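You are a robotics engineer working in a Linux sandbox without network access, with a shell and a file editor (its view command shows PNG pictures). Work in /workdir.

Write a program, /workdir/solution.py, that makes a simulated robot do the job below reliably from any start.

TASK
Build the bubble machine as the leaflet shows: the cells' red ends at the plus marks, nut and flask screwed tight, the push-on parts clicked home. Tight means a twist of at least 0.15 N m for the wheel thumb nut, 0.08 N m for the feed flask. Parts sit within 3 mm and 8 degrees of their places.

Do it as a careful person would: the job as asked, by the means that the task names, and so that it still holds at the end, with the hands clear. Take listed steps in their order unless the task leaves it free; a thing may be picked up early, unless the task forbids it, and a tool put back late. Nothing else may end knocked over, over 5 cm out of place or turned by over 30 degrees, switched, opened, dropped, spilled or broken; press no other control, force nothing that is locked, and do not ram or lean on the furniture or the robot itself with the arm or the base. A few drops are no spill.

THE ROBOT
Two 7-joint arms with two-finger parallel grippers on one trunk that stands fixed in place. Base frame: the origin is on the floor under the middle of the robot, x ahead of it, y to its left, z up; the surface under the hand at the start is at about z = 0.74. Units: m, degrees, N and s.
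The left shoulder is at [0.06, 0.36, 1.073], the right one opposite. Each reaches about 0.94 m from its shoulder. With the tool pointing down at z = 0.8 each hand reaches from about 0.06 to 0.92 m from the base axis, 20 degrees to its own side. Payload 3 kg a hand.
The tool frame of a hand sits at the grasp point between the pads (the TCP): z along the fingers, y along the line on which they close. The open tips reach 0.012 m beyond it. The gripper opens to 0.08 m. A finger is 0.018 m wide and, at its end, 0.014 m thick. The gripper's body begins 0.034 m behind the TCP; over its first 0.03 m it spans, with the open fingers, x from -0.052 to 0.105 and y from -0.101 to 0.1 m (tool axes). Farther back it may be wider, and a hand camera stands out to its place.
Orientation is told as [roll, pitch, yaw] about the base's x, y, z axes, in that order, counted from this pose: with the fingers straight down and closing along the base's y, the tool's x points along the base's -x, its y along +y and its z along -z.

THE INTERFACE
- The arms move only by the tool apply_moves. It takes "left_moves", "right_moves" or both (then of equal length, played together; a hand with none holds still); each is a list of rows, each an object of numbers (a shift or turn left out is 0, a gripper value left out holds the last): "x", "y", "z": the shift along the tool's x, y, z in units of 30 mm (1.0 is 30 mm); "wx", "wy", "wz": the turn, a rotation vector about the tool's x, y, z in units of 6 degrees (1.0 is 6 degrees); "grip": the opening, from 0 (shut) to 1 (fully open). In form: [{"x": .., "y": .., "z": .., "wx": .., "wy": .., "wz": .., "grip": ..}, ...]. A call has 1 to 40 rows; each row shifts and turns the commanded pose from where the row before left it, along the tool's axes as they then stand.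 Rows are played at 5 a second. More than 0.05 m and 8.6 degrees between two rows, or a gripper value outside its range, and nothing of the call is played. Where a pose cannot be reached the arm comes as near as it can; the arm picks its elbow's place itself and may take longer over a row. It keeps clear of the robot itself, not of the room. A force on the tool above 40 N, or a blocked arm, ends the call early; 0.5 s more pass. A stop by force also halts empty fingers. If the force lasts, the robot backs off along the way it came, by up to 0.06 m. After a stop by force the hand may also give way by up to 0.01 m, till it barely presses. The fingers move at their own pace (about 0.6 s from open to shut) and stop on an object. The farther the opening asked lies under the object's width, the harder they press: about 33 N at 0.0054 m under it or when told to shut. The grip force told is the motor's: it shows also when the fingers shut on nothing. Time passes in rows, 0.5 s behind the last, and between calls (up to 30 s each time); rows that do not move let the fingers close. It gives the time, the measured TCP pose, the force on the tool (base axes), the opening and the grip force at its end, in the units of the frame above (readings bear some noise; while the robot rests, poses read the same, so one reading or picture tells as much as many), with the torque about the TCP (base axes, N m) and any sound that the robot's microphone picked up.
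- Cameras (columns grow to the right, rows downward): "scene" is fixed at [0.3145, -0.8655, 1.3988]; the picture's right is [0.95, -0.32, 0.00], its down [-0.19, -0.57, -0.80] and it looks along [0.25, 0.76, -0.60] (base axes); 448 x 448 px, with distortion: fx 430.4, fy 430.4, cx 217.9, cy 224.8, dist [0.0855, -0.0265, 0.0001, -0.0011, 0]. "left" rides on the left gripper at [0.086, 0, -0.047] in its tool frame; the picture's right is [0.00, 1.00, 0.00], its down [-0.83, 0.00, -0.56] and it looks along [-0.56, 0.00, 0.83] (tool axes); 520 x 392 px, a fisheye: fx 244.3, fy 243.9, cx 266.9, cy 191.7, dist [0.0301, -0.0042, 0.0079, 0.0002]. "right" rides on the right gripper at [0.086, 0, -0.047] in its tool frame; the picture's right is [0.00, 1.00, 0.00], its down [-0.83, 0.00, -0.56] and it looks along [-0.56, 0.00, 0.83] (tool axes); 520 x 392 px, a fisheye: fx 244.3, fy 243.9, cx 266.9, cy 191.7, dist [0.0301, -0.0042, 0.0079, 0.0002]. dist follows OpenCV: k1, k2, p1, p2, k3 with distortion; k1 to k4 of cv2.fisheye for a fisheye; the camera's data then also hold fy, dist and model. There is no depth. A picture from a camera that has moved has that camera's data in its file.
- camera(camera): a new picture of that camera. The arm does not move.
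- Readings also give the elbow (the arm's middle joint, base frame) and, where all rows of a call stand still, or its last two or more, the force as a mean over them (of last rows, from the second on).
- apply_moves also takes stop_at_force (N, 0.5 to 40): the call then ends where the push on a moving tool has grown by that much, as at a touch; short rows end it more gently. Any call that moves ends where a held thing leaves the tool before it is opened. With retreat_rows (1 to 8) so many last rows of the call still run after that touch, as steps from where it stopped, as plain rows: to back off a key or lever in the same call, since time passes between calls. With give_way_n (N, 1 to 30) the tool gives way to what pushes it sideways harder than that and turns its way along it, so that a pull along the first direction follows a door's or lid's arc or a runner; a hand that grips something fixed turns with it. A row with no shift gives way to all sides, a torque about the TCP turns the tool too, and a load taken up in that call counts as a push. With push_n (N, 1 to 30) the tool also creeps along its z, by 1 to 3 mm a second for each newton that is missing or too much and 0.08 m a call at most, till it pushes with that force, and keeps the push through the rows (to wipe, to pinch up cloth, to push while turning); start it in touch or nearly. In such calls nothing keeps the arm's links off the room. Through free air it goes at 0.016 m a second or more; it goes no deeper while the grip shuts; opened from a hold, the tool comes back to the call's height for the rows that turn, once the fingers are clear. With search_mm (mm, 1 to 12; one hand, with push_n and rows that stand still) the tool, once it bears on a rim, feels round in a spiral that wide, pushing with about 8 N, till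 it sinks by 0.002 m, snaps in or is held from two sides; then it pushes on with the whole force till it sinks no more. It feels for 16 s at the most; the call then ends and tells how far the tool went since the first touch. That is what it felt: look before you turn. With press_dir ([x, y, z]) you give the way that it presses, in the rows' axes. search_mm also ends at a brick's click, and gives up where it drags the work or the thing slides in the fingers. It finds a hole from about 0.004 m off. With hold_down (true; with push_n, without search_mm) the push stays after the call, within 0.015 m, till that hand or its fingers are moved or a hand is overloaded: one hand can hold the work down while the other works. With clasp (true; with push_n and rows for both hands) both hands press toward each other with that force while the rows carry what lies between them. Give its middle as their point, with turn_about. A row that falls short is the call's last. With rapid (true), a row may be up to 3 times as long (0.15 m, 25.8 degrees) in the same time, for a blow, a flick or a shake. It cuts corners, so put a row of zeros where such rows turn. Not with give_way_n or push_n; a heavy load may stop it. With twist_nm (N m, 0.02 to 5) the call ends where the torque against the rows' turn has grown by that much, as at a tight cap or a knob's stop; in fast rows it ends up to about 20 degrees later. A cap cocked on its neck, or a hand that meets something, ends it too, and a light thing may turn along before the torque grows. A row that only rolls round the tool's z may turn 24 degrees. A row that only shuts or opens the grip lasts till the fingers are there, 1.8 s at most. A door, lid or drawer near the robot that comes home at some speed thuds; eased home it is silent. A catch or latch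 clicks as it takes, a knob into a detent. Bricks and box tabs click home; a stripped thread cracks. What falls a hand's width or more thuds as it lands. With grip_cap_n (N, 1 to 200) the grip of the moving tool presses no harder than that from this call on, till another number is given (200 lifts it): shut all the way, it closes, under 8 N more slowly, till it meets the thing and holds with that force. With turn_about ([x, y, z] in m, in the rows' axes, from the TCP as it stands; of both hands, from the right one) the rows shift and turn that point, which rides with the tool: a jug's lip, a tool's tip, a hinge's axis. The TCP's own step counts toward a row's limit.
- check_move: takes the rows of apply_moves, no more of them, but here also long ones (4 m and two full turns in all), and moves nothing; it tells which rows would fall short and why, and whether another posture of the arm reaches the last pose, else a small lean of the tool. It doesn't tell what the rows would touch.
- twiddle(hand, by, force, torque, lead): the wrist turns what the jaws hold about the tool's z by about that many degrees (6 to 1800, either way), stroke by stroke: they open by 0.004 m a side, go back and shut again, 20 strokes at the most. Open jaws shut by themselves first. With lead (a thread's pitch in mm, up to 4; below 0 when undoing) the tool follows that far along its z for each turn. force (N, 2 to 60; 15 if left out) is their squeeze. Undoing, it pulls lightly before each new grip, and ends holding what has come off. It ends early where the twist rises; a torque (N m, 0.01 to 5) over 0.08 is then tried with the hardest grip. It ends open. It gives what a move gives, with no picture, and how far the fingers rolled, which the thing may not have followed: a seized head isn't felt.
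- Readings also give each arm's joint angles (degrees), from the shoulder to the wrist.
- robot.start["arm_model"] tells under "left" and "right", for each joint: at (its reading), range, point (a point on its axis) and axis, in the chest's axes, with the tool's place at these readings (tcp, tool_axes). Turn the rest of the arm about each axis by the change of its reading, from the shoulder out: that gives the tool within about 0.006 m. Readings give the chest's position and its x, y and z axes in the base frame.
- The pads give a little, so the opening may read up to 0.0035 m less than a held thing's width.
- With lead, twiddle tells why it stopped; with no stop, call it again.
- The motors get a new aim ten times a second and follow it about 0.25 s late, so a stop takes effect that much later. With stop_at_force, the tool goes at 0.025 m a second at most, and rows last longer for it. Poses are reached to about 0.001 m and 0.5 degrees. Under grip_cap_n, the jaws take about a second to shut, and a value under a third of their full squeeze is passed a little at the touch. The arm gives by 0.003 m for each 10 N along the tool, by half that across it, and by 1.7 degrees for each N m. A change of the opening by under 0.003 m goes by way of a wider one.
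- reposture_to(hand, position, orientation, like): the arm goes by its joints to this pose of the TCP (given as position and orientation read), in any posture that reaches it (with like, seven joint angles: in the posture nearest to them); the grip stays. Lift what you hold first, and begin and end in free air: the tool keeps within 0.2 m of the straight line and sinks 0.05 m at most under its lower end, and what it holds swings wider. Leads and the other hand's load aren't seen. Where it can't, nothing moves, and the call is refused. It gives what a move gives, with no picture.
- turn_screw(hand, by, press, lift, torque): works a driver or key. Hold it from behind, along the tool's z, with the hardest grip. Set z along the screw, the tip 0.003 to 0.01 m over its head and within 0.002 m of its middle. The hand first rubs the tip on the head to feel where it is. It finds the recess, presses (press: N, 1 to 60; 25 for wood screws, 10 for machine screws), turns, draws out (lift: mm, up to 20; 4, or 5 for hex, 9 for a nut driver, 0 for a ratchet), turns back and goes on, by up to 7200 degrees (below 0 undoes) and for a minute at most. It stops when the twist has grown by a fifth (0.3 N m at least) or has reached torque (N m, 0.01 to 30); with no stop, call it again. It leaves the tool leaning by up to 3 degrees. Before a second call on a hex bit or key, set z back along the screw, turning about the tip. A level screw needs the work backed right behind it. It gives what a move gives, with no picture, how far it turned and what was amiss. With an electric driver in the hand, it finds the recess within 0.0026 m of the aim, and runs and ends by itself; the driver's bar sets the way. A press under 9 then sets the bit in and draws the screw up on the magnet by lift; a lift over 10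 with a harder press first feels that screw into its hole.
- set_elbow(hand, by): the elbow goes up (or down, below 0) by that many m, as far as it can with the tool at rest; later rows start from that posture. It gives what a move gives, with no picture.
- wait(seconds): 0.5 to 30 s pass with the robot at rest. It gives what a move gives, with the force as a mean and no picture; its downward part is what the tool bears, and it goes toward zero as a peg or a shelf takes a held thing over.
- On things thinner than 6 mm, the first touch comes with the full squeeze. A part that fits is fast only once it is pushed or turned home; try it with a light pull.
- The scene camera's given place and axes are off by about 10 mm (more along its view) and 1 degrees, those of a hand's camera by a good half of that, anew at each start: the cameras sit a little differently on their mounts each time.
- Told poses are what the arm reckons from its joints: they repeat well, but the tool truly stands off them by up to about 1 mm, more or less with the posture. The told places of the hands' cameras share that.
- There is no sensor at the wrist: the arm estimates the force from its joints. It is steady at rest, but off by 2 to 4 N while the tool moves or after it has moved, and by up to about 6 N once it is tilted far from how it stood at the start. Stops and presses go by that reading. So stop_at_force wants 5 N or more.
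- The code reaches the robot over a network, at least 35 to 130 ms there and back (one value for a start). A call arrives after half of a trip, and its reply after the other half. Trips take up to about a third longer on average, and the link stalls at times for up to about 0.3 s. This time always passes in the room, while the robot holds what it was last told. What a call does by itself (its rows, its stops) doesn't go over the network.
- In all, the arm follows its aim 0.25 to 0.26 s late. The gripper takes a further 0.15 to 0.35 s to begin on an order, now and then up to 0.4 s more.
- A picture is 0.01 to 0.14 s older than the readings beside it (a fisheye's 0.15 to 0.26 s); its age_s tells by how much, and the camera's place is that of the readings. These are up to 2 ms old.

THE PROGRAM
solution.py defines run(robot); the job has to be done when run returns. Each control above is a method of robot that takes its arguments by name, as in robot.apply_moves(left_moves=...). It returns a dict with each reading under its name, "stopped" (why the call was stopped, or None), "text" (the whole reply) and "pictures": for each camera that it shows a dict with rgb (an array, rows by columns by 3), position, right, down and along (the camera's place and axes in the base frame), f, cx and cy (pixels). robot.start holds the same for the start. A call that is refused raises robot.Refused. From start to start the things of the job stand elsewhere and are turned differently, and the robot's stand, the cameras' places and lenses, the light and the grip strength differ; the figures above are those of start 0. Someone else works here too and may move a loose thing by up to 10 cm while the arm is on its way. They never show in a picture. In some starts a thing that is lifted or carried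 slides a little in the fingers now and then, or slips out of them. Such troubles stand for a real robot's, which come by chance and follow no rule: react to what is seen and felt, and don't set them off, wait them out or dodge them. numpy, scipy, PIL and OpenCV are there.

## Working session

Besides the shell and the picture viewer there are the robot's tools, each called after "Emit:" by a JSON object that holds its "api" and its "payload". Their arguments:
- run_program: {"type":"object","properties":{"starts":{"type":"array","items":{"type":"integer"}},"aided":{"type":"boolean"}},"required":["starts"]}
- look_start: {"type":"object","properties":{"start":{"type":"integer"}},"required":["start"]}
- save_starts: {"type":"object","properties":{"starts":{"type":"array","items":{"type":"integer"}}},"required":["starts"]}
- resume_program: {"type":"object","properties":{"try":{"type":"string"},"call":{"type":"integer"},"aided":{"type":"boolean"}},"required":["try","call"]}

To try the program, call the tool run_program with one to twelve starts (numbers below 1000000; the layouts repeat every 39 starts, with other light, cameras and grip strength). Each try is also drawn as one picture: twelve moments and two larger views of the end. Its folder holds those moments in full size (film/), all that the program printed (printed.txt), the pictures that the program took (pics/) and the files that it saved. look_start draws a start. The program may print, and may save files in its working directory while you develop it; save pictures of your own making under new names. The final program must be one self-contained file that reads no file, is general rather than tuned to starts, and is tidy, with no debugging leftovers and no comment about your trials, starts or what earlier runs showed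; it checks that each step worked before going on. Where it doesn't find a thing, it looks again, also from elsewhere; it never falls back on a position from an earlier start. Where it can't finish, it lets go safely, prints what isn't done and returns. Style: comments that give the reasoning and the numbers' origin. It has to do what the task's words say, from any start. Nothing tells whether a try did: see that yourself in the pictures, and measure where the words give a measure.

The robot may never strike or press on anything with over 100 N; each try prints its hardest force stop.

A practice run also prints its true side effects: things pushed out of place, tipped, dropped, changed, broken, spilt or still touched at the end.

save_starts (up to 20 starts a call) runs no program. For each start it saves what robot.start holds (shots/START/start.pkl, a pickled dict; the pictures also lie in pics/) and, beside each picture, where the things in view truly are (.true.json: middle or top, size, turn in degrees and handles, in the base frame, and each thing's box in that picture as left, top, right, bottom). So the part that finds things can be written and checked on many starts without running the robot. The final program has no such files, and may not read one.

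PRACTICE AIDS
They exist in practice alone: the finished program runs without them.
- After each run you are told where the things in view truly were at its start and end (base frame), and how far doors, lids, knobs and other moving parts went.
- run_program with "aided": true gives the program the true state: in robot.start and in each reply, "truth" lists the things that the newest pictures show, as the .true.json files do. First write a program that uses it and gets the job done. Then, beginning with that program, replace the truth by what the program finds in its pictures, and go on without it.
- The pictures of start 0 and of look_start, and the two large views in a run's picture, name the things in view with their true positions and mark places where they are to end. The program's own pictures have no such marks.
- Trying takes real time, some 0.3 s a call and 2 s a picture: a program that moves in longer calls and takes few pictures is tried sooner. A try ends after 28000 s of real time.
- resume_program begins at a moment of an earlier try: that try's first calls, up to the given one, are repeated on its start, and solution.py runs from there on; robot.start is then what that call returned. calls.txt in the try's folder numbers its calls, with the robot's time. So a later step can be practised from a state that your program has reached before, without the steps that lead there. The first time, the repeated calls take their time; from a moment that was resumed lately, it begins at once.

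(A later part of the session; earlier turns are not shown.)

Emit:
{"api": "run_program", "payload": {"starts": [93,97,98,101,102,103,104,105,106,109,110,112], "aided": true}}

```text
start 93: the program ran to its end; ended at 2641 s after 1068 calls; force stops 0; side effects: none; picture: runs/015_start93/film.png
truly, at the start (base frame, m): machine base middle [0.62, -0.002, 0.792], turned -90.0 degrees; battery cell middle [0.545, 0.265, 0.75], turned 55.0 degrees; battery cell middle [0.602, 0.195, 0.747], turned -72.0 degrees; wheel gearbox middle [0.659, 0.21, 0.785], turned 56.0 degrees; drip dish middle [0.653, 0.313, 0.753], turned 179.0 degrees; foam wick middle [0.725, 0.324, 0.766], turned -30.0 degrees; bubble wand middle [0.457, -0.208, 0.747], turned 80.0 degrees; bubble wand middle [0.551, -0.435, 0.747], turned 163.0 degrees; bubble wand middle [0.777, -0.295, 0.747], turned 85.0 degrees; bubble wand middle [0.505, -0.359, 0.747], turned 145.0 degrees; bubble wand middle [0.488, 0.11, 0.747], turned -52.0 degrees; bubble wand middle [0.588, -0.262, 0.747], turned -160.0 degrees; wheel hub middle [0.771, -0.158, 0.749], turned -41.0 degrees; battery cover middle [0.476, -0.068, 0.75], turned -78.0 degrees; speed knob middle [0.619, -0.182, 0.749], turned -57.0 degrees; fan motor middle [0.468, 0.309, 0.759], turned 114.0 degrees
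truly, at the end (base frame, m): machine base middle [0.623, -0.001, 0.792], turned -91.0 degrees; wheel gearbox middle [0.649, 0.01, 0.805], turned -90.0 degrees; drip dish middle [0.648, -0.065, 0.773], turned -99.0 degrees; foam wick middle [0.648, -0.065, 0.79], turned -47.0 degrees; bubble wand middle [0.652, 0.068, 0.829], turned 88.0 degrees; bubble wand middle [0.698, -0.021, 0.829], turned -32.0 degrees; bubble wand middle [0.701, 0.037, 0.829], turned 28.0 degrees; bubble wand middle [0.6, 0.041, 0.829], turned 148.0 degrees; bubble wand middle [0.647, -0.048, 0.829], turned -92.0 degrees; bubble wand middle [0.598, -0.018, 0.829], turned -152.0 degrees; wheel hub middle [0.649, 0.01, 0.827], turned 28.0 degrees; battery cover middle [0.581, 0.011, 0.77], turned -91.0 degrees; speed knob middle [0.615, 0.018, 0.769], turned -139.0 degrees; fan middle [0.649, 0.085, 0.798], turned 124.0 degrees; air duct middle [0.65, 0.085, 0.788], turned 131.0 degrees; wheel thumb nut middle [0.649, 0.01, 0.844], turned -75.0 degrees
the battery cell slipped out of the fingers; trying again
the wheel gearbox slipped out of the fingers; trying again
the speed knob slipped out of the fingers; trying again
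the battery cover isn't where it was; trying again
the battery cover wouldn't go home; trying again
the feed flask slipped out of the fingers; trying again
the feed arm slipped out of the fingers; trying again
the fan motor slipped out of the fingers; trying again
the wheel hub slipped out of the fingers; trying again
the bubble wand slipped out of the fingers; trying again
the bubble wand slipped out of the fingers; trying again
The bubble machine is built.

start 97: the program ran to its end; ended at 1431 s after 609 calls; force stops 0; side effects: none; picture: runs/015_start97/film.png
truly, at the start (base frame, m): machine base middle [0.576, 0.009, 0.792], turned -94.0 degrees; battery cell middle [0.578, 0.306, 0.747], turned 148.0 degrees; battery cell middle [0.54, 0.23, 0.747], turned -54.0 degrees; wheel gearbox middle [0.714, 0.221, 0.785], turned -118.0 degrees; drip dish middle [0.57, 0.381, 0.753], turned -121.0 degrees; foam wick middle [0.467, 0.347, 0.766], turned -88.0 degrees; bubble wand middle [0.407, -0.194, 0.747], turned -42.0 degrees; bubble wand middle [0.454, -0.084, 0.747], turned -71.0 degrees; bubble wand middle [0.619, -0.21, 0.747], turned 38.0 degrees; bubble wand middle [0.513, -0.173, 0.747], turned -5.0 degrees; bubble wand middle [0.726, -0.181, 0.747], turned 0.0 degrees; bubble wand middle [0.524, -0.406, 0.747], turned 105.0 degrees; wheel hub middle [0.794, -0.349, 0.749], turned -73.0 degrees; battery cover middle [0.414, 0.059, 0.75], turned -92.0 degrees; speed knob middle [0.696, -0.073, 0.749], turned -144.0 degrees; fan motor middle [0.752, 0.29, 0.759], turned -41.0 degrees
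truly, at the end (base frame, m): machine base middle [0.577, 0.009, 0.792], turned -95.0 degrees; wheel gearbox middle [0.602, 0.019, 0.805], turned -94.0 degrees; drip dish middle [0.598, -0.056, 0.773], turned -138.0 degrees; foam wick middle [0.597, -0.056, 0.79], turned -109.0 degrees; bubble wand middle [0.602, -0.039, 0.829], turned -90.0 degrees; bubble wand middle [0.553, -0.01, 0.829], turned -150.0 degrees; bubble wand middle [0.553, 0.049, 0.829], turned 150.0 degrees; bubble wand middle [0.653, -0.01, 0.829], turned -30.0 degrees; bubble wand middle [0.653, 0.049, 0.829], turned 31.0 degrees; bubble wand middle [0.603, 0.077, 0.829], turned 90.0 degrees; wheel hub middle [0.603, 0.019, 0.827], turned -30.0 degrees; battery cover middle [0.535, 0.024, 0.77], turned -95.0 degrees; speed knob middle [0.542, 0.122, 0.769], turned 129.0 degrees; fan middle [0.608, 0.094, 0.798], turned 121.0 degrees; air duct middle [0.608, 0.093, 0.788], turned -51.0 degrees; wheel thumb nut middle [0.602, 0.019, 0.844], turned -99.0 degrees
the speed knob slipped out of the fingers; trying again
the bubble wand slipped out of the fingers; trying again
the drip dish slipped out of the fingers; trying again
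the wheel hub slipped out of the fingers; trying again
The bubble machine is built.

start 98: the program ran to its end; ended at 2620 s after 1067 calls; force stops 0; side effects: none; picture: runs/015_start98/film.png
truly, at the start (base frame, m): machine base middle [0.42, -0.152, 0.792], turned -90.0 degrees; battery cell middle [0.274, 0.155, 0.747], turned 4.0 degrees; battery cell middle [0.387, 0.172, 0.747], turned 101.0 degrees; wheel gearbox middle [0.454, 0.106, 0.785], turned 101.0 degrees; drip dish middle [0.415, 0.31, 0.753], turned 39.0 degrees; foam wick middle [0.404, 0.103, 0.766], turned -28.0 degrees; bubble wand middle [0.401, -0.433, 0.747], turned 85.0 degrees; bubble wand middle [0.291, -0.417, 0.747], turned 79.0 degrees; bubble wand middle [0.557, -0.279, 0.747], turned -33.0 degrees; bubble wand middle [0.536, -0.393, 0.747], turned 150.0 degrees; bubble wand middle [0.374, -0.343, 0.747], turned -53.0 degrees; bubble wand middle [0.455, -0.615, 0.747], turned 45.0 degrees; wheel hub middle [0.564, -0.184, 0.749], turned -93.0 degrees; battery cover middle [0.294, -0.097, 0.75], turned -109.0 degrees; speed knob middle [0.286, -0.293, 0.749], turned -17.0 degrees; fan middle [0.487, 0.036, 0.752], turned -150.0 degrees
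truly, at the end (base frame, m): machine base middle [0.42, -0.152, 0.792], turned -90.0 degrees; wheel gearbox middle [0.445, -0.14, 0.805], turned 90.0 degrees; drip dish middle [0.445, -0.215, 0.773], turned -68.0 degrees; foam wick middle [0.445, -0.215, 0.79], turned -13.0 degrees; bubble wand middle [0.394, -0.111, 0.829], turned 150.0 degrees; bubble wand middle [0.496, -0.168, 0.829], turned -26.0 degrees; bubble wand middle [0.394, -0.169, 0.829], turned -151.0 degrees; bubble wand middle [0.444, -0.199, 0.829], turned -89.0 degrees; bubble wand middle [0.495, -0.112, 0.829], turned 29.0 degrees; bubble wand middle [0.445, -0.082, 0.829], turned 90.0 degrees; wheel hub middle [0.445, -0.14, 0.827], turned -151.0 degrees; battery cover middle [0.377, -0.14, 0.77], turned -90.0 degrees; speed knob middle [0.377, -0.042, 0.769], turned 57.0 degrees; fan middle [0.445, -0.065, 0.798], turned -90.0 degrees; air duct middle [0.445, -0.065, 0.788], turned 29.0 degrees; wheel thumb nut middle [0.445, -0.14, 0.844], turned -82.0 degrees
the battery cell isn't where it was; trying again
the speed knob slipped out of the fingers; trying again
the wheel gearbox slipped out of the fingers; trying again
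the drip dish slipped out of the fingers; trying again
the wheel hub slipped out of the fingers; trying again
the bubble wand slipped out of the fingers; trying again
the bubble wand slipped out of the fingers; trying again
the wheel thumb nut slipped out of the fingers; trying again
the feed flask slipped out of the fingers; trying again
the feed flask isn't where it was; trying again
the feed flask slipped out of the fingers; trying again
the feed flask slipped out of the fingers; trying again
the feed flask slipped out of the fingers; trying again
the feed flask slipped out of the fingers; trying again
The bubble machine is built.

start 101: the program ran to its end; ended at 2127 s after 888 calls; force stops 0; side effects: none; picture: runs/015_start101/film.png
truly, at the start (base frame, m): machine base middle [0.514, -0.044, 0.792], turned -88.0 degrees; battery cell middle [0.374, 0.166, 0.747], turned -167.0 degrees; battery cell middle [0.527, 0.17, 0.747], turned 113.0 degrees; wheel gearbox middle [0.655, 0.213, 0.785], turned 16.0 degrees; drip dish middle [0.427, 0.297, 0.753], turned 23.0 degrees; foam wick middle [0.611, 0.136, 0.766], turned 91.0 degrees; bubble wand middle [0.363, -0.31, 0.747], turned 63.0 degrees; bubble wand middle [0.577, -0.491, 0.747], turned 136.0 degrees; bubble wand middle [0.429, -0.261, 0.747], turned -93.0 degrees; bubble wand middle [0.53, -0.33, 0.747], turned 150.0 degrees; bubble wand middle [0.554, -0.237, 0.747], turned -80.0 degrees; bubble wand middle [0.394, -0.168, 0.747], turned -72.0 degrees; wheel hub middle [0.671, -0.228, 0.749], turned -15.0 degrees; battery cover middle [0.382, 0.036, 0.75], turned -82.0 degrees; speed knob middle [0.367, -0.071, 0.749], turned -7.0 degrees; fan motor middle [0.69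, 0.343, 0.759], turned 118.0 degrees
truly, at the end (base frame, m): machine base middle [0.514, -0.044, 0.792], turned -88.0 degrees; wheel gearbox middle [0.538, -0.031, 0.805], turned -87.0 degrees; drip dish middle [0.541, -0.106, 0.773], turned -156.0 degrees; foam wick middle [0.541, -0.105, 0.79], turned 46.0 degrees; bubble wand middle [0.492, -0.007, 0.785], turned 151.0 degrees; bubble wand middle [0.542, -0.089, 0.829], turned -86.0 degrees; bubble wand middle [0.591, -0.056, 0.829], turned -25.0 degrees; bubble wand middle [0.586, 0.002, 0.829], turned 35.0 degrees; bubble wand middle [0.49, -0.063, 0.829], turned -146.0 degrees; bubble wand middle [0.486, -0.005, 0.829], turned 154.0 degrees; wheel hub middle [0.538, -0.031, 0.827], turned -26.0 degrees; battery cover middle [0.47, -0.034, 0.77], turned -88.0 degrees; speed knob middle [0.467, 0.064, 0.769], turned 40.0 degrees; fan middle [0.536, 0.044, 0.798], turned 55.0 degrees; air duct middle [0.536, 0.044, 0.788], turned 172.0 degrees; wheel thumb nut middle [0.538, -0.031, 0.844], turned -69.0 degrees
the battery cover slipped out of the fingers; trying again
the foam wick slipped out of the fingers; trying again
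the wheel gearbox slipped out of the fingers; trying again
the fan motor slipped out of the fingers; trying again
the bubble wand slipped out of the fingers; trying again
the bubble wand slipped out of the fingers; trying again
the bubble wand slipped out of the fingers; trying again
the bubble wand doesn't sit right
the fingers met something on their way down to the bubble wand; trying again
The bubble machine is built.

start 102: the program ran to its end; ended at 2061 s after 869 calls; force stops 0; side effects: none; picture: runs/015_start102/film.png
truly, at the start (base frame, m): machine base middle [0.513, 0.033, 0.792], turned -96.0 degrees; battery cell middle [0.443, 0.24, 0.753], turned 14.0 degrees; battery cell middle [0.468, 0.335, 0.75], turned 76.0 degrees; wheel gearbox middle [0.492, 0.433, 0.785], turned 3.0 degrees; drip dish middle [0.379, 0.434, 0.753], turned -88.0 degrees; foam wick middle [0.348, 0.125, 0.766], turned -168.0 degrees; bubble wand middle [0.367, 0.002, 0.747], turned 97.0 degrees; bubble wand middle [0.52, -0.344, 0.747], turned -79.0 degrees; bubble wand middle [0.435, -0.172, 0.747], turned -113.0 degrees; bubble wand middle [0.374, -0.092, 0.747], turned 9.0 degrees; bubble wand middle [0.653, -0.074, 0.747], turned -72.0 degrees; bubble wand middle [0.747, -0.342, 0.747], turned -35.0 degrees; wheel hub middle [0.796, -0.21, 0.749], turned 56.0 degrees; battery cover middle [0.397, 0.139, 0.75], turned -90.0 degrees; speed knob middle [0.679, 0.102, 0.749], turned 0.0 degrees; fan motor middle [0.558, 0.324, 0.759], turned -132.0 degrees
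truly, at the end (base frame, m): machine base middle [0.513, 0.033, 0.792], turned -96.0 degrees; wheel gearbox middle [0.544, 0.041, 0.807], turned -96.0 degrees; drip dish middle [0.53, -0.032, 0.773], turned 82.0 degrees; foam wick middle [0.53, -0.032, 0.79], turned -7.0 degrees; bubble wand middle [0.538, -0.017, 0.83], turned -99.0 degrees; bubble wand middle [0.601, 0.061, 0.823], turned 21.0 degrees; bubble wand middle [0.592, 0.004, 0.823], turned -38.0 degrees; bubble wand middle [0.555, 0.098, 0.829], turned 82.0 degrees; bubble wand middle [0.493, 0.02, 0.837], turned -158.0 degrees; bubble wand middle [0.502, 0.077, 0.836], turned 141.0 degrees; wheel hub middle [0.547, 0.04, 0.828], turned 81.0 degrees; battery cover middle [0.471, 0.049, 0.77], turned -96.0 degrees; speed knob middle [0.482, 0.146, 0.769], turned -52.0 degrees; fan middle [0.547, 0.116, 0.798], turned -168.0 degrees; air duct middle [0.547, 0.116, 0.788], turned -101.0 degrees; wheel thumb nut middle [0.549, 0.04, 0.845], turned 34.0 degrees
the battery cell slipped out of the fingers; trying again
the foam wick slipped out of the fingers; trying again
the bubble wand isn't where it was; trying again
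the bubble wand slipped out of the fingers; trying again
the bubble wand slipped out of the fingers; trying again
the bubble wand slipped out of the fingers; trying again
the feed flask slipped out of the fingers; trying again
The bubble machine is built.

start 103: the program ran to its end; ended at 3829 s after 1493 calls; force stops 0; side effects: none; picture: runs/015_start103/film.png
truly, at the start (base frame, m): machine base middle [0.609, 0.068, 0.792], turned -83.0 degrees; battery cell middle [0.565, 0.355, 0.747], turned -8.0 degrees; battery cell middle [0.627, 0.257, 0.747], turned -96.0 degrees; wheel gearbox middle [0.498, 0.409, 0.785], turned 152.0 degrees; drip dish middle [0.713, 0.29, 0.753], turned -119.0 degrees; foam wick middle [0.6, 0.421, 0.766], turned -150.0 degrees; bubble wand middle [0.652, -0.146, 0.747], turned -29.0 degrees; bubble wand middle [0.475, -0.033, 0.747], turned 103.0 degrees; bubble wand middle [0.668, -0.393, 0.747], turned -127.0 degrees; bubble wand middle [0.659, -0.286, 0.747], turned -78.0 degrees; bubble wand middle [0.519, -0.245, 0.747], turned -151.0 degrees; bubble wand middle [0.554, -0.146, 0.747], turned 105.0 degrees; wheel hub middle [0.77, -0.157, 0.749], turned 144.0 degrees; battery cover middle [0.458, 0.144, 0.75], turned -86.0 degrees; speed knob middle [0.483, -0.174, 0.749], turned -61.0 degrees; fan motor middle [0.757, 0.388, 0.759], turned -32.0 degrees
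truly, at the end (base frame, m): machine base middle [0.608, 0.068, 0.792], turned -83.0 degrees; wheel gearbox middle [0.628, 0.109, 0.803], turned 96.0 degrees; drip dish middle [0.64, 0.007, 0.773], turned -97.0 degrees; foam wick middle [0.64, 0.007, 0.79], turned -177.0 degrees; bubble wand middle [0.583, 0.104, 0.795], turned 162.0 degrees; bubble wand middle [0.695, 0.12, 0.749], turned 74.0 degrees; bubble wand middle [0.704, 0.134, 0.752], turned 40.0 degrees; bubble wand middle [0.655, 0.105, 0.773], turned -87.0 degrees; bubble wand middle [0.731, 0.12, 0.75], turned 80.0 degrees; bubble wand middle [0.584, 0.102, 0.784], turned 145.0 degrees; wheel hub middle [0.721, 0.062, 0.749], turned 19.0 degrees; battery cover middle [0.564, 0.075, 0.77], turned -83.0 degrees; speed knob middle [0.553, 0.172, 0.769], turned -29.0 degrees; fan motor middle [0.623, 0.157, 0.779], turned -54.0 degrees; fan middle [0.623, 0.157, 0.798], turned 60.0 degrees; air duct middle [0.623, 0.157, 0.788], turned 60.0 degrees
the bubble wand slipped out of the fingers; trying again
the bubble wand slipped out of the fingers; trying again
the bubble wand doesn't sit right
the bubble wand doesn't sit right
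the bubble wand doesn't sit right
the fingers met something on their way down to the bubble wand; trying again
the bubble wand doesn't sit right
the bubble wand slipped out of the fingers; trying again
the fingers met something on their way down to the bubble wand; trying again
the fingers met something on their way down to the bubble wand; trying again
the fingers met something on their way down to the bubble wand; trying again
the bubble wand doesn't sit right
the bubble wand doesn't sit right
the bubble wand doesn't sit right
the fingers met something on their way down to the bubble wand; trying again
the bubble wand doesn't sit right
the fingers met something on their way down to the bubble wand; trying again
the fingers met something on their way down to the bubble wand; trying again
the bubble wand isn't where it was; trying again
the bubble wand isn't where it was; trying again
the fingers met something on their way down to the bubble wand; trying again
the wheel thumb nut slipped out of the fingers; trying again
The bubble machine is built.

start 104: the program ran to its end; ended at 5445 s after 2248 calls; force stops 0; side effects: none; picture: runs/015_start104/film.png
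truly, at the start (base frame, m): machine base middle [0.735, -0.064, 0.792], turned -89.0 degrees; battery cell middle [0.534, 0.097, 0.747], turned 107.0 degrees; battery cell middle [0.57, 0.262, 0.747], turned -161.0 degrees; wheel gearbox middle [0.73, 0.21, 0.785], turned -15.0 degrees; drip dish middle [0.607, 0.37, 0.753], turned -98.0 degrees; foam wick middle [0.86, 0.262, 0.766], turned -52.0 degrees; bubble wand middle [0.659, -0.272, 0.747], turned -52.0 degrees; bubble wand middle [0.567, -0.314, 0.747], turned -92.0 degrees; bubble wand middle [0.579, -0.127, 0.747], turned 168.0 degrees; bubble wand middle [0.669, -0.384, 0.747], turned 165.0 degrees; bubble wand middle [0.875, -0.161, 0.747], turned 164.0 degrees; bubble wand middle [0.87, -0.046, 0.747], turned 82.0 degrees; wheel hub middle [0.762, -0.286, 0.749], turned -74.0 degrees; battery cover middle [0.607, 0.0, 0.75], turned -95.0 degrees; speed knob middle [0.545, -0.031, 0.749], turned 58.0 degrees; fan motor middle [0.619, 0.256, 0.759], turned 156.0 degrees
truly, at the end (base frame, m): machine base middle [0.735, -0.063, 0.792], turned -89.0 degrees; wheel gearbox middle [0.759, -0.051, 0.805], turned 92.0 degrees; drip dish middle [0.761, -0.127, 0.773], turned 110.0 degrees; foam wick middle [0.761, -0.13, 0.791], turned -61.0 degrees; bubble wand middle [0.719, -0.04, 0.781], turned 124.0 degrees; bubble wand middle [0.762, -0.102, 0.805], turned -89.0 degrees; bubble wand middle [0.724, -0.01, 0.784], turned 176.0 degrees; bubble wand middle [0.821, -0.087, 0.761], turned 13.0 degrees; bubble wand middle [0.875, -0.161, 0.747], turned 164.0 degrees; bubble wand middle [0.764, -0.097, 0.792], turned -89.0 degrees; wheel hub middle [0.771, -0.24, 0.749], turned -124.0 degrees; battery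 cover middle [0.692, -0.052, 0.77], turned -89.0 degrees; speed knob middle [0.69, 0.046, 0.769], turned -73.0 degrees; fan middle [0.758, 0.024, 0.798], turned -17.0 degrees; air duct middle [0.758, 0.024, 0.788], turned -49.0 degrees; wheel thumb nut middle [0.759, -0.051, 0.844], turned 120.0 degrees
the battery cell slipped out of the fingers; trying again
the speed knob slipped out of the fingers; trying again
the feed arm slipped out of the fingers; trying again
the drip dish slipped out of the fingers; trying again
the foam wick slipped out of the fingers; trying again
the wheel hub slipped out of the fingers; trying again
the bubble wand slipped out of the fingers; trying again
the bubble wand slipped out of the fingers; trying again
the bubble wand slipped out of the fingers; trying again
the bubble wand slipped out of the fingers; trying again
the bubble wand doesn't sit right
the fingers met something on their way down to the bubble wand; trying again
the bubble wand doesn't sit right
the bubble wand wouldn't go home; trying again
the bubble wand doesn't sit right
the fingers met something on their way down to the bubble wand; trying again
the bubble wand slipped out of the fingers; trying again
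the bubble wand doesn't sit right
the bubble wand doesn't sit right
the bubble wand doesn't sit right
the bubble wand doesn't sit right
the bubble wand doesn't sit right
the bubble wand doesn't sit right
the bubble wand slipped out of the fingers; trying again
the bubble wand doesn't sit right
the bubble wand doesn't sit right
the bubble wand doesn't sit right
the bubble wand slipped out of the fingers; trying again
the bubble wand doesn't sit right
the feed arm slipped out of the fingers; trying again
the feed flask slipped out of the fingers; trying again
The bubble machine is built.

start 105: the program ran to its end; ended at 1832 s after 740 calls; force stops 0; side effects: none; picture: runs/015_start105/film.png
truly, at the start (base frame, m): machine base middle [0.581, 0.044, 0.792], turned -95.0 degrees; battery cell middle [0.447, 0.194, 0.747], turned -24.0 degrees; battery cell middle [0.527, 0.349, 0.747], turned 167.0 degrees; wheel gearbox middle [0.683, 0.215, 0.785], turned -12.0 degrees; drip dish middle [0.654, 0.33, 0.753], turned -109.0 degrees; foam wick middle [0.768, 0.408, 0.766], turned -47.0 degrees; bubble wand middle [0.432, -0.106, 0.747], turned 172.0 degrees; bubble wand middle [0.453, -0.277, 0.747], turned 50.0 degrees; bubble wand middle [0.79, -0.167, 0.747], turned 89.0 degrees; bubble wand middle [0.567, -0.287, 0.747], turned 112.0 degrees; bubble wand middle [0.509, -0.181, 0.747], turned -83.0 degrees; bubble wand middle [0.657, -0.309, 0.747], turned -32.0 degrees; wheel hub middle [0.645, -0.181, 0.749], turned -90.0 degrees; battery cover middle [0.433, 0.053, 0.75], turned 75.0 degrees; speed knob middle [0.615, 0.251, 0.749], turned -74.0 degrees; fan motor middle [0.467, 0.504, 0.759], turned 87.0 degrees
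truly, at the end (base frame, m): machine base middle [0.582, 0.045, 0.792], turned -95.0 degrees; wheel gearbox middle [0.608, 0.054, 0.805], turned -94.0 degrees; drip dish middle [0.602, -0.021, 0.773], turned -24.0 degrees; foam wick middle [0.602, -0.02, 0.79], turned -72.0 degrees; bubble wand middle [0.601, -0.003, 0.829], turned -97.0 degrees; bubble wand middle [0.655, 0.021, 0.829], turned -36.0 degrees; bubble wand middle [0.554, 0.032, 0.829], turned -157.0 degrees; bubble wand middle [0.661, 0.078, 0.829], turned 24.0 degrees; bubble wand middle [0.615, 0.113, 0.829], turned 83.0 degrees; bubble wand middle [0.561, 0.089, 0.829], turned 144.0 degrees; wheel hub middle [0.608, 0.055, 0.827], turned -97.0 degrees; battery cover middle [0.54, 0.06, 0.77], turned 85.0 degrees; speed knob middle [0.549, 0.158, 0.769], turned -111.0 degrees; fan middle [0.615, 0.129, 0.798], turned -167.0 degrees; air duct middle [0.615, 0.129, 0.788], turned 104.0 degrees; wheel thumb nut middle [0.608, 0.054, 0.844], turned 1.0 degrees
the battery cell slipped out of the fingers; trying again
the battery cell slipped out of the fingers; trying again
the fan slipped out of the fingers; trying again
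the wheel hub slipped out of the fingers; trying again
the bubble wand slipped out of the fingers; trying again
the bubble wand slipped out of the fingers; trying again
the bubble wand slipped out of the fingers; trying again
the feed arm slipped out of the fingers; trying again
The bubble machine is built.

start 106: the program ran to its end; ended at 1404 s after 595 calls; force stops 0; side effects: none; picture: runs/015_start106/film.png
truly, at the start (base frame, m): machine base middle [0.58, -0.032, 0.792], turned -85.0 degrees; battery cell middle [0.521, 0.272, 0.747], turned -52.0 degrees; battery cell middle [0.526, 0.352, 0.747], turned -39.0 degrees; wheel gearbox middle [0.624, 0.253, 0.785], turned -47.0 degrees; drip dish middle [0.657, 0.427, 0.753], turned 93.0 degrees; foam wick middle [0.406, 0.299, 0.766], turned 130.0 degrees; bubble wand middle [0.764, -0.118, 0.747], turned -33.0 degrees; bubble wand middle [0.435, -0.398, 0.747], turned -94.0 degrees; bubble wand middle [0.767, -0.208, 0.747], turned -111.0 degrees; bubble wand middle [0.429, -0.165, 0.747], turned 151.0 degrees; bubble wand middle [0.712, -0.298, 0.747], turned 159.0 degrees; bubble wand middle [0.434, -0.289, 0.747], turned -118.0 degrees; wheel hub middle [0.705, -0.407, 0.749], turned -5.0 degrees; battery cover middle [0.459, 0.061, 0.75], turned -90.0 degrees; speed knob middle [0.406, 0.142, 0.749], turned -169.0 degrees; fan motor middle [0.552, 0.186, 0.759], turned 4.0 degrees
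truly, at the end (base frame, m): machine base middle [0.576, -0.03, 0.792], turned -86.0 degrees; wheel gearbox middle [0.6, -0.017, 0.805], turned -84.0 degrees; drip dish middle [0.606, -0.092, 0.773], turned 13.0 degrees; foam wick middle [0.607, -0.092, 0.79], turned 133.0 degrees; bubble wand middle [0.551, -0.05, 0.829], turned -146.0 degrees; bubble wand middle [0.651, -0.043, 0.829], turned -26.0 degrees; bubble wand middle [0.547, 0.008, 0.829], turned 155.0 degrees; bubble wand middle [0.595, 0.041, 0.829], turned 95.0 degrees; bubble wand middle [0.647, 0.016, 0.829], turned 35.0 degrees; bubble wand middle [0.604, -0.075, 0.829], turned -86.0 degrees; wheel hub middle [0.599, -0.017, 0.827], turned 34.0 degrees; battery cover middle [0.532, -0.022, 0.77], turned -86.0 degrees; speed knob middle [0.525, 0.076, 0.769], turned 179.0 degrees; fan motor middle [0.594, 0.058, 0.779], turned -52.0 degrees; fan middle [0.594, 0.058, 0.798], turned 58.0 degrees; air duct middle [0.594, 0.058, 0.788], turned -166.0 degrees
the air duct slipped out of the fingers; trying again
the drip dish slipped out of the fingers; trying again
the bubble wand slipped out of the fingers; trying again
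the feed flask slipped out of the fingers; trying again
The bubble machine is built.

start 109: the program ran to its end; ended at 747 s after 352 calls; force stops 0; side effects: none; picture: runs/015_start109/film.png
truly, at the start (base frame, m): machine base middle [0.599, -0.043, 0.792], turned -85.0 degrees; battery cell middle [0.506, 0.294, 0.747], turned -116.0 degrees; battery cell middle [0.543, 0.16, 0.753], turned 81.0 degrees; wheel gearbox middle [0.452, 0.282, 0.785], turned -8.0 degrees; drip dish middle [0.582, 0.393, 0.753], turned 50.0 degrees; foam wick middle [0.717, 0.334, 0.766], turned 64.0 degrees; bubble wand middle [0.482, -0.167, 0.747], turned 86.0 degrees; bubble wand middle [0.735, -0.477, 0.747], turned -27.0 degrees; bubble wand middle [0.781, -0.151, 0.747], turned -70.0 degrees; bubble wand middle [0.481, -0.366, 0.747], turned 1.0 degrees; bubble wand middle [0.792, -0.042, 0.747], turned -101.0 degrees; bubble wand middle [0.544, -0.45, 0.747], turned -110.0 degrees; wheel hub middle [0.675, -0.257, 0.749], turned -81.0 degrees; battery cover middle [0.442, -0.011, 0.75], turned 92.0 degrees; speed knob middle [0.493, -0.265, 0.749], turned -94.0 degrees; fan motor middle [0.749, 0.106, 0.759], turned -171.0 degrees
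truly, at the end (base frame, m): machine base middle [0.599, -0.043, 0.792], turned -85.0 degrees; wheel gearbox middle [0.077, 0.2, 0.058], turned -152.0 degrees; drip dish middle [0.582, 0.393, 0.753], turned 50.0 degrees; foam wick middle [0.717, 0.334, 0.766], turned 64.0 degrees; bubble wand middle [0.482, -0.167, 0.747], turned 86.0 degrees; bubble wand middle [0.735, -0.477, 0.747], turned -27.0 degrees; bubble wand middle [0.781, -0.151, 0.747], turned -70.0 degrees; bubble wand middle [0.481, -0.366, 0.747], turned 1.0 degrees; bubble wand middle [0.796, -0.3, 0.747], turned -120.0 degrees; bubble wand middle [0.544, -0.45, 0.747], turned -110.0 degrees; wheel hub middle [0.675, -0.257, 0.749], turned -81.0 degrees; battery cover middle [0.555, -0.036, 0.77], turned 95.0 degrees; speed knob middle [0.546, 0.062, 0.769], turned -103.0 degrees; fan motor middle [0.749, 0.106, 0.759], turned -171.0 degrees; fan middle [0.736, 0.198, 0.752], turned -52.0 degrees; air duct middle [0.62, 0.231, 0.768], turned 91.0 degrees
the battery cover slipped out of the fingers; trying again
the wheel gearbox slipped out of the fingers; trying again
Stopped: the wheel gearbox couldn't be mounted
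Not mounted: wheel hub, air duct, drip dish, wheel thumb nut, wheel gearbox, foam wick, feed flask, fan, bubble wand, bubble wand, bubble wand, bubble wand, bubble wand, bubble wand, feed arm, fan motor.

start 110: the program ran to its end; ended at 1430 s after 563 calls; force stops 0; side effects: none; picture: runs/015_start110/film.png
truly, at the start (base frame, m): machine base middle [0.574, -0.163, 0.792], turned -91.0 degrees; battery cell middle [0.405, 0.08, 0.75], turned -154.0 degrees; battery cell middle [0.546, 0.159, 0.747], turned 165.0 degrees; wheel gearbox middle [0.613, 0.195, 0.785], turned -116.0 degrees; drip dish middle [0.529, 0.209, 0.753], turned 147.0 degrees; foam wick middle [0.428, 0.192, 0.766], turned 154.0 degrees; bubble wand middle [0.416, -0.264, 0.747], turned -98.0 degrees; bubble wand middle [0.442, -0.533, 0.747], turned 166.0 degrees; bubble wand middle [0.395, -0.395, 0.747], turned 68.0 degrees; bubble wand middle [0.543, -0.588, 0.747], turned -27.0 degrees; bubble wand middle [0.708, -0.475, 0.747], turned 3.0 degrees; bubble wand middle [0.528, -0.49, 0.747], turned -76.0 degrees; wheel hub middle [0.745, -0.37, 0.749], turned 106.0 degrees; battery cover middle [0.444, -0.132, 0.75], turned 105.0 degrees; speed knob middle [0.709, -0.203, 0.749], turned 122.0 degrees; fan motor middle [0.782, -0.021, 0.759], turned 138.0 degrees
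truly, at the end (base frame, m): machine base middle [0.574, -0.162, 0.792], turned -91.0 degrees; wheel gearbox middle [0.603, -0.03, 0.805], turned -99.0 degrees; drip dish middle [0.567, 0.301, 0.753], turned 145.0 degrees; foam wick middle [0.428, 0.192, 0.766], turned 154.0 degrees; bubble wand middle [0.416, -0.264, 0.747], turned -98.0 degrees; bubble wand middle [0.442, -0.533, 0.747], turned 166.0 degrees; bubble wand middle [0.395, -0.395, 0.747], turned 68.0 degrees; bubble wand middle [0.543, -0.588, 0.747], turned -27.0 degrees; bubble wand middle [0.715, -0.487, 0.747], turned -15.0 degrees; bubble wand middle [0.528, -0.49, 0.747], turned -76.0 degrees; wheel hub middle [0.746, -0.369, 0.749], turned 106.0 degrees; battery cover middle [0.531, -0.15, 0.77], turned 89.0 degrees; speed knob middle [0.532, -0.052, 0.769], turned -33.0 degrees; fan motor middle [0.704, -0.569, 0.759], turned 152.0 degrees; fan middle [0.802, 0.165, 0.752], turned -95.0 degrees; air duct middle [0.66, 0.091, 0.768], turned 160.0 degrees
the drip dish isn't where it was; trying again
the battery cell slipped out of the fingers; trying again
the speed knob slipped out of the fingers; trying again
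the feed flask slipped out of the fingers; trying again
the wheel gearbox slipped out of the fingers; trying again
Stopped: the wheel gearbox couldn't be mounted
Not mounted: wheel hub, air duct, drip dish, wheel thumb nut, wheel gearbox, foam wick, feed flask, fan, bubble wand, bubble wand, bubble wand, bubble wand, bubble wand, bubble wand, feed arm, fan motor.

start 112: the program ran to its end; ended at 1835 s after 739 calls; force stops 0; side effects: none; picture: runs/015_start112/film.png
truly, at the start (base frame, m): machine base middle [0.57, -0.052, 0.792], turned -90.0 degrees; battery cell middle [0.44, 0.17, 0.753], turned -87.0 degrees; battery cell middle [0.485, 0.229, 0.75], turned -73.0 degrees; wheel gearbox middle [0.69, 0.175, 0.785], turned 146.0 degrees; drip dish middle [0.639, 0.411, 0.753], turned 57.0 degrees; foam wick middle [0.507, 0.312, 0.766], turned -103.0 degrees; bubble wand middle [0.446, -0.096, 0.747], turned 20.0 degrees; bubble wand middle [0.572, -0.369, 0.747], turned -143.0 degrees; bubble wand middle [0.701, -0.205, 0.747], turned -36.0 degrees; bubble wand middle [0.432, -0.382, 0.747], turned -142.0 degrees; bubble wand middle [0.776, -0.191, 0.747], turned 98.0 degrees; bubble wand middle [0.491, -0.488, 0.747], turned -10.0 degrees; wheel hub middle [0.72, -0.32, 0.749], turned 166.0 degrees; battery cover middle [0.424, 0.041, 0.75], turned -100.0 degrees; speed knob middle [0.557, -0.257, 0.749], turned -172.0 degrees; fan motor middle [0.576, 0.21, 0.759], turned -42.0 degrees
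truly, at the end (base frame, m): machine base middle [0.589, -0.094, 0.792], turned -90.0 degrees; wheel gearbox middle [0.614, -0.083, 0.805], turned 91.0 degrees; drip dish middle [0.614, -0.157, 0.773], turned -53.0 degrees; foam wick middle [0.614, -0.157, 0.79], turned -122.0 degrees; bubble wand middle [0.664, -0.052, 0.829], turned 32.0 degrees; bubble wand middle [0.665, -0.11, 0.829], turned -29.0 degrees; bubble wand middle [0.565, -0.112, 0.829], turned -149.0 degrees; bubble wand middle [0.615, -0.14, 0.829], turned -89.0 degrees; bubble wand middle [0.564, -0.054, 0.829], turned 151.0 degrees; bubble wand middle [0.613, -0.024, 0.829], turned 92.0 degrees; wheel hub middle [0.614, -0.082, 0.827], turned 151.0 degrees; battery cover middle [0.546, -0.083, 0.77], turned -90.0 degrees; speed knob middle [0.546, 0.015, 0.769], turned -142.0 degrees; fan middle [0.614, -0.008, 0.798], turned -18.0 degrees; air duct middle [0.614, -0.008, 0.788], turned 161.0 degrees; wheel thumb nut middle [0.614, -0.083, 0.844], turned -28.0 degrees
the speed knob slipped out of the fingers; trying again
the bubble wand slipped out of the fingers; trying again
the wheel gearbox slipped out of the fingers; trying again
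the fan motor slipped out of the fingers; trying again
the drip dish slipped out of the fingers; trying again
the air duct slipped out of the fingers; trying again
the foam wick slipped out of the fingers; trying again
the bubble wand slipped out of the fingers; trying again
The bubble machine is built.
```

```bash
cd /workdir; ls; ls runs | tail -30; wc -l src/*; cat dev/build.py; cat dev/n.sh
```

```text
dev
pics
runs
shots
solution.py
src
start0
v
013_start60
013_start61
013_start68
013_start69
013_start72
013_start77
014_start78
014_start79
014_start80
014_start82
014_start83
014_start84
014_start85
014_start86
014_start87
014_start89
014_start90
014_start91
015_start101
015_start102
015_start103
015_start104
015_start105
015_start106
015_start109
015_start110
015_start112
015_start93
015_start97
015_start98
    24 src/00_head.py
    81 src/10_geometry.py
   164 src/20_shapes.py
    24 src/30_paints.py
   110 src/35_models.py
   118 src/37_kinds.py
   182 src/40_view.py
   127 src/45_fit.py
   193 src/47_find.py
   281 src/50_bench.py
   232 src/60_hand.py
   324 src/65_plan.py
   514 src/70_fitter.py
  2374 total
"""usage: build.py final | build.py 99 [extra files...]  -> solution.py"""
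import sys,glob,os
upto=sys.argv[1] if len(sys.argv)>1 else '99'
final=upto=='final'
parts=[open(f).read().strip('\n') for f in sorted(glob.glob('/workdir/src/*.py')) if final or os.path.basename(f)[:2]<=upto]
parts+=[open('/workdir/dev/'+f).read().strip('\n') for f in sys.argv[2:]]
text='\n\n\n'.join(parts)+'\n'
if final: text=''.join(l for l in text.splitlines(True) if not l.rstrip().endswith('# dev'))
open('/workdir/solution.py','w').write(text)
#!/bin/bash
# n.sh run a b
awk -v a=$2 -v b=$3 '$1>=a && $1<=b' /workdir/runs/$1/notes.txt | cut -c1-${4:-170}; echo ----
```

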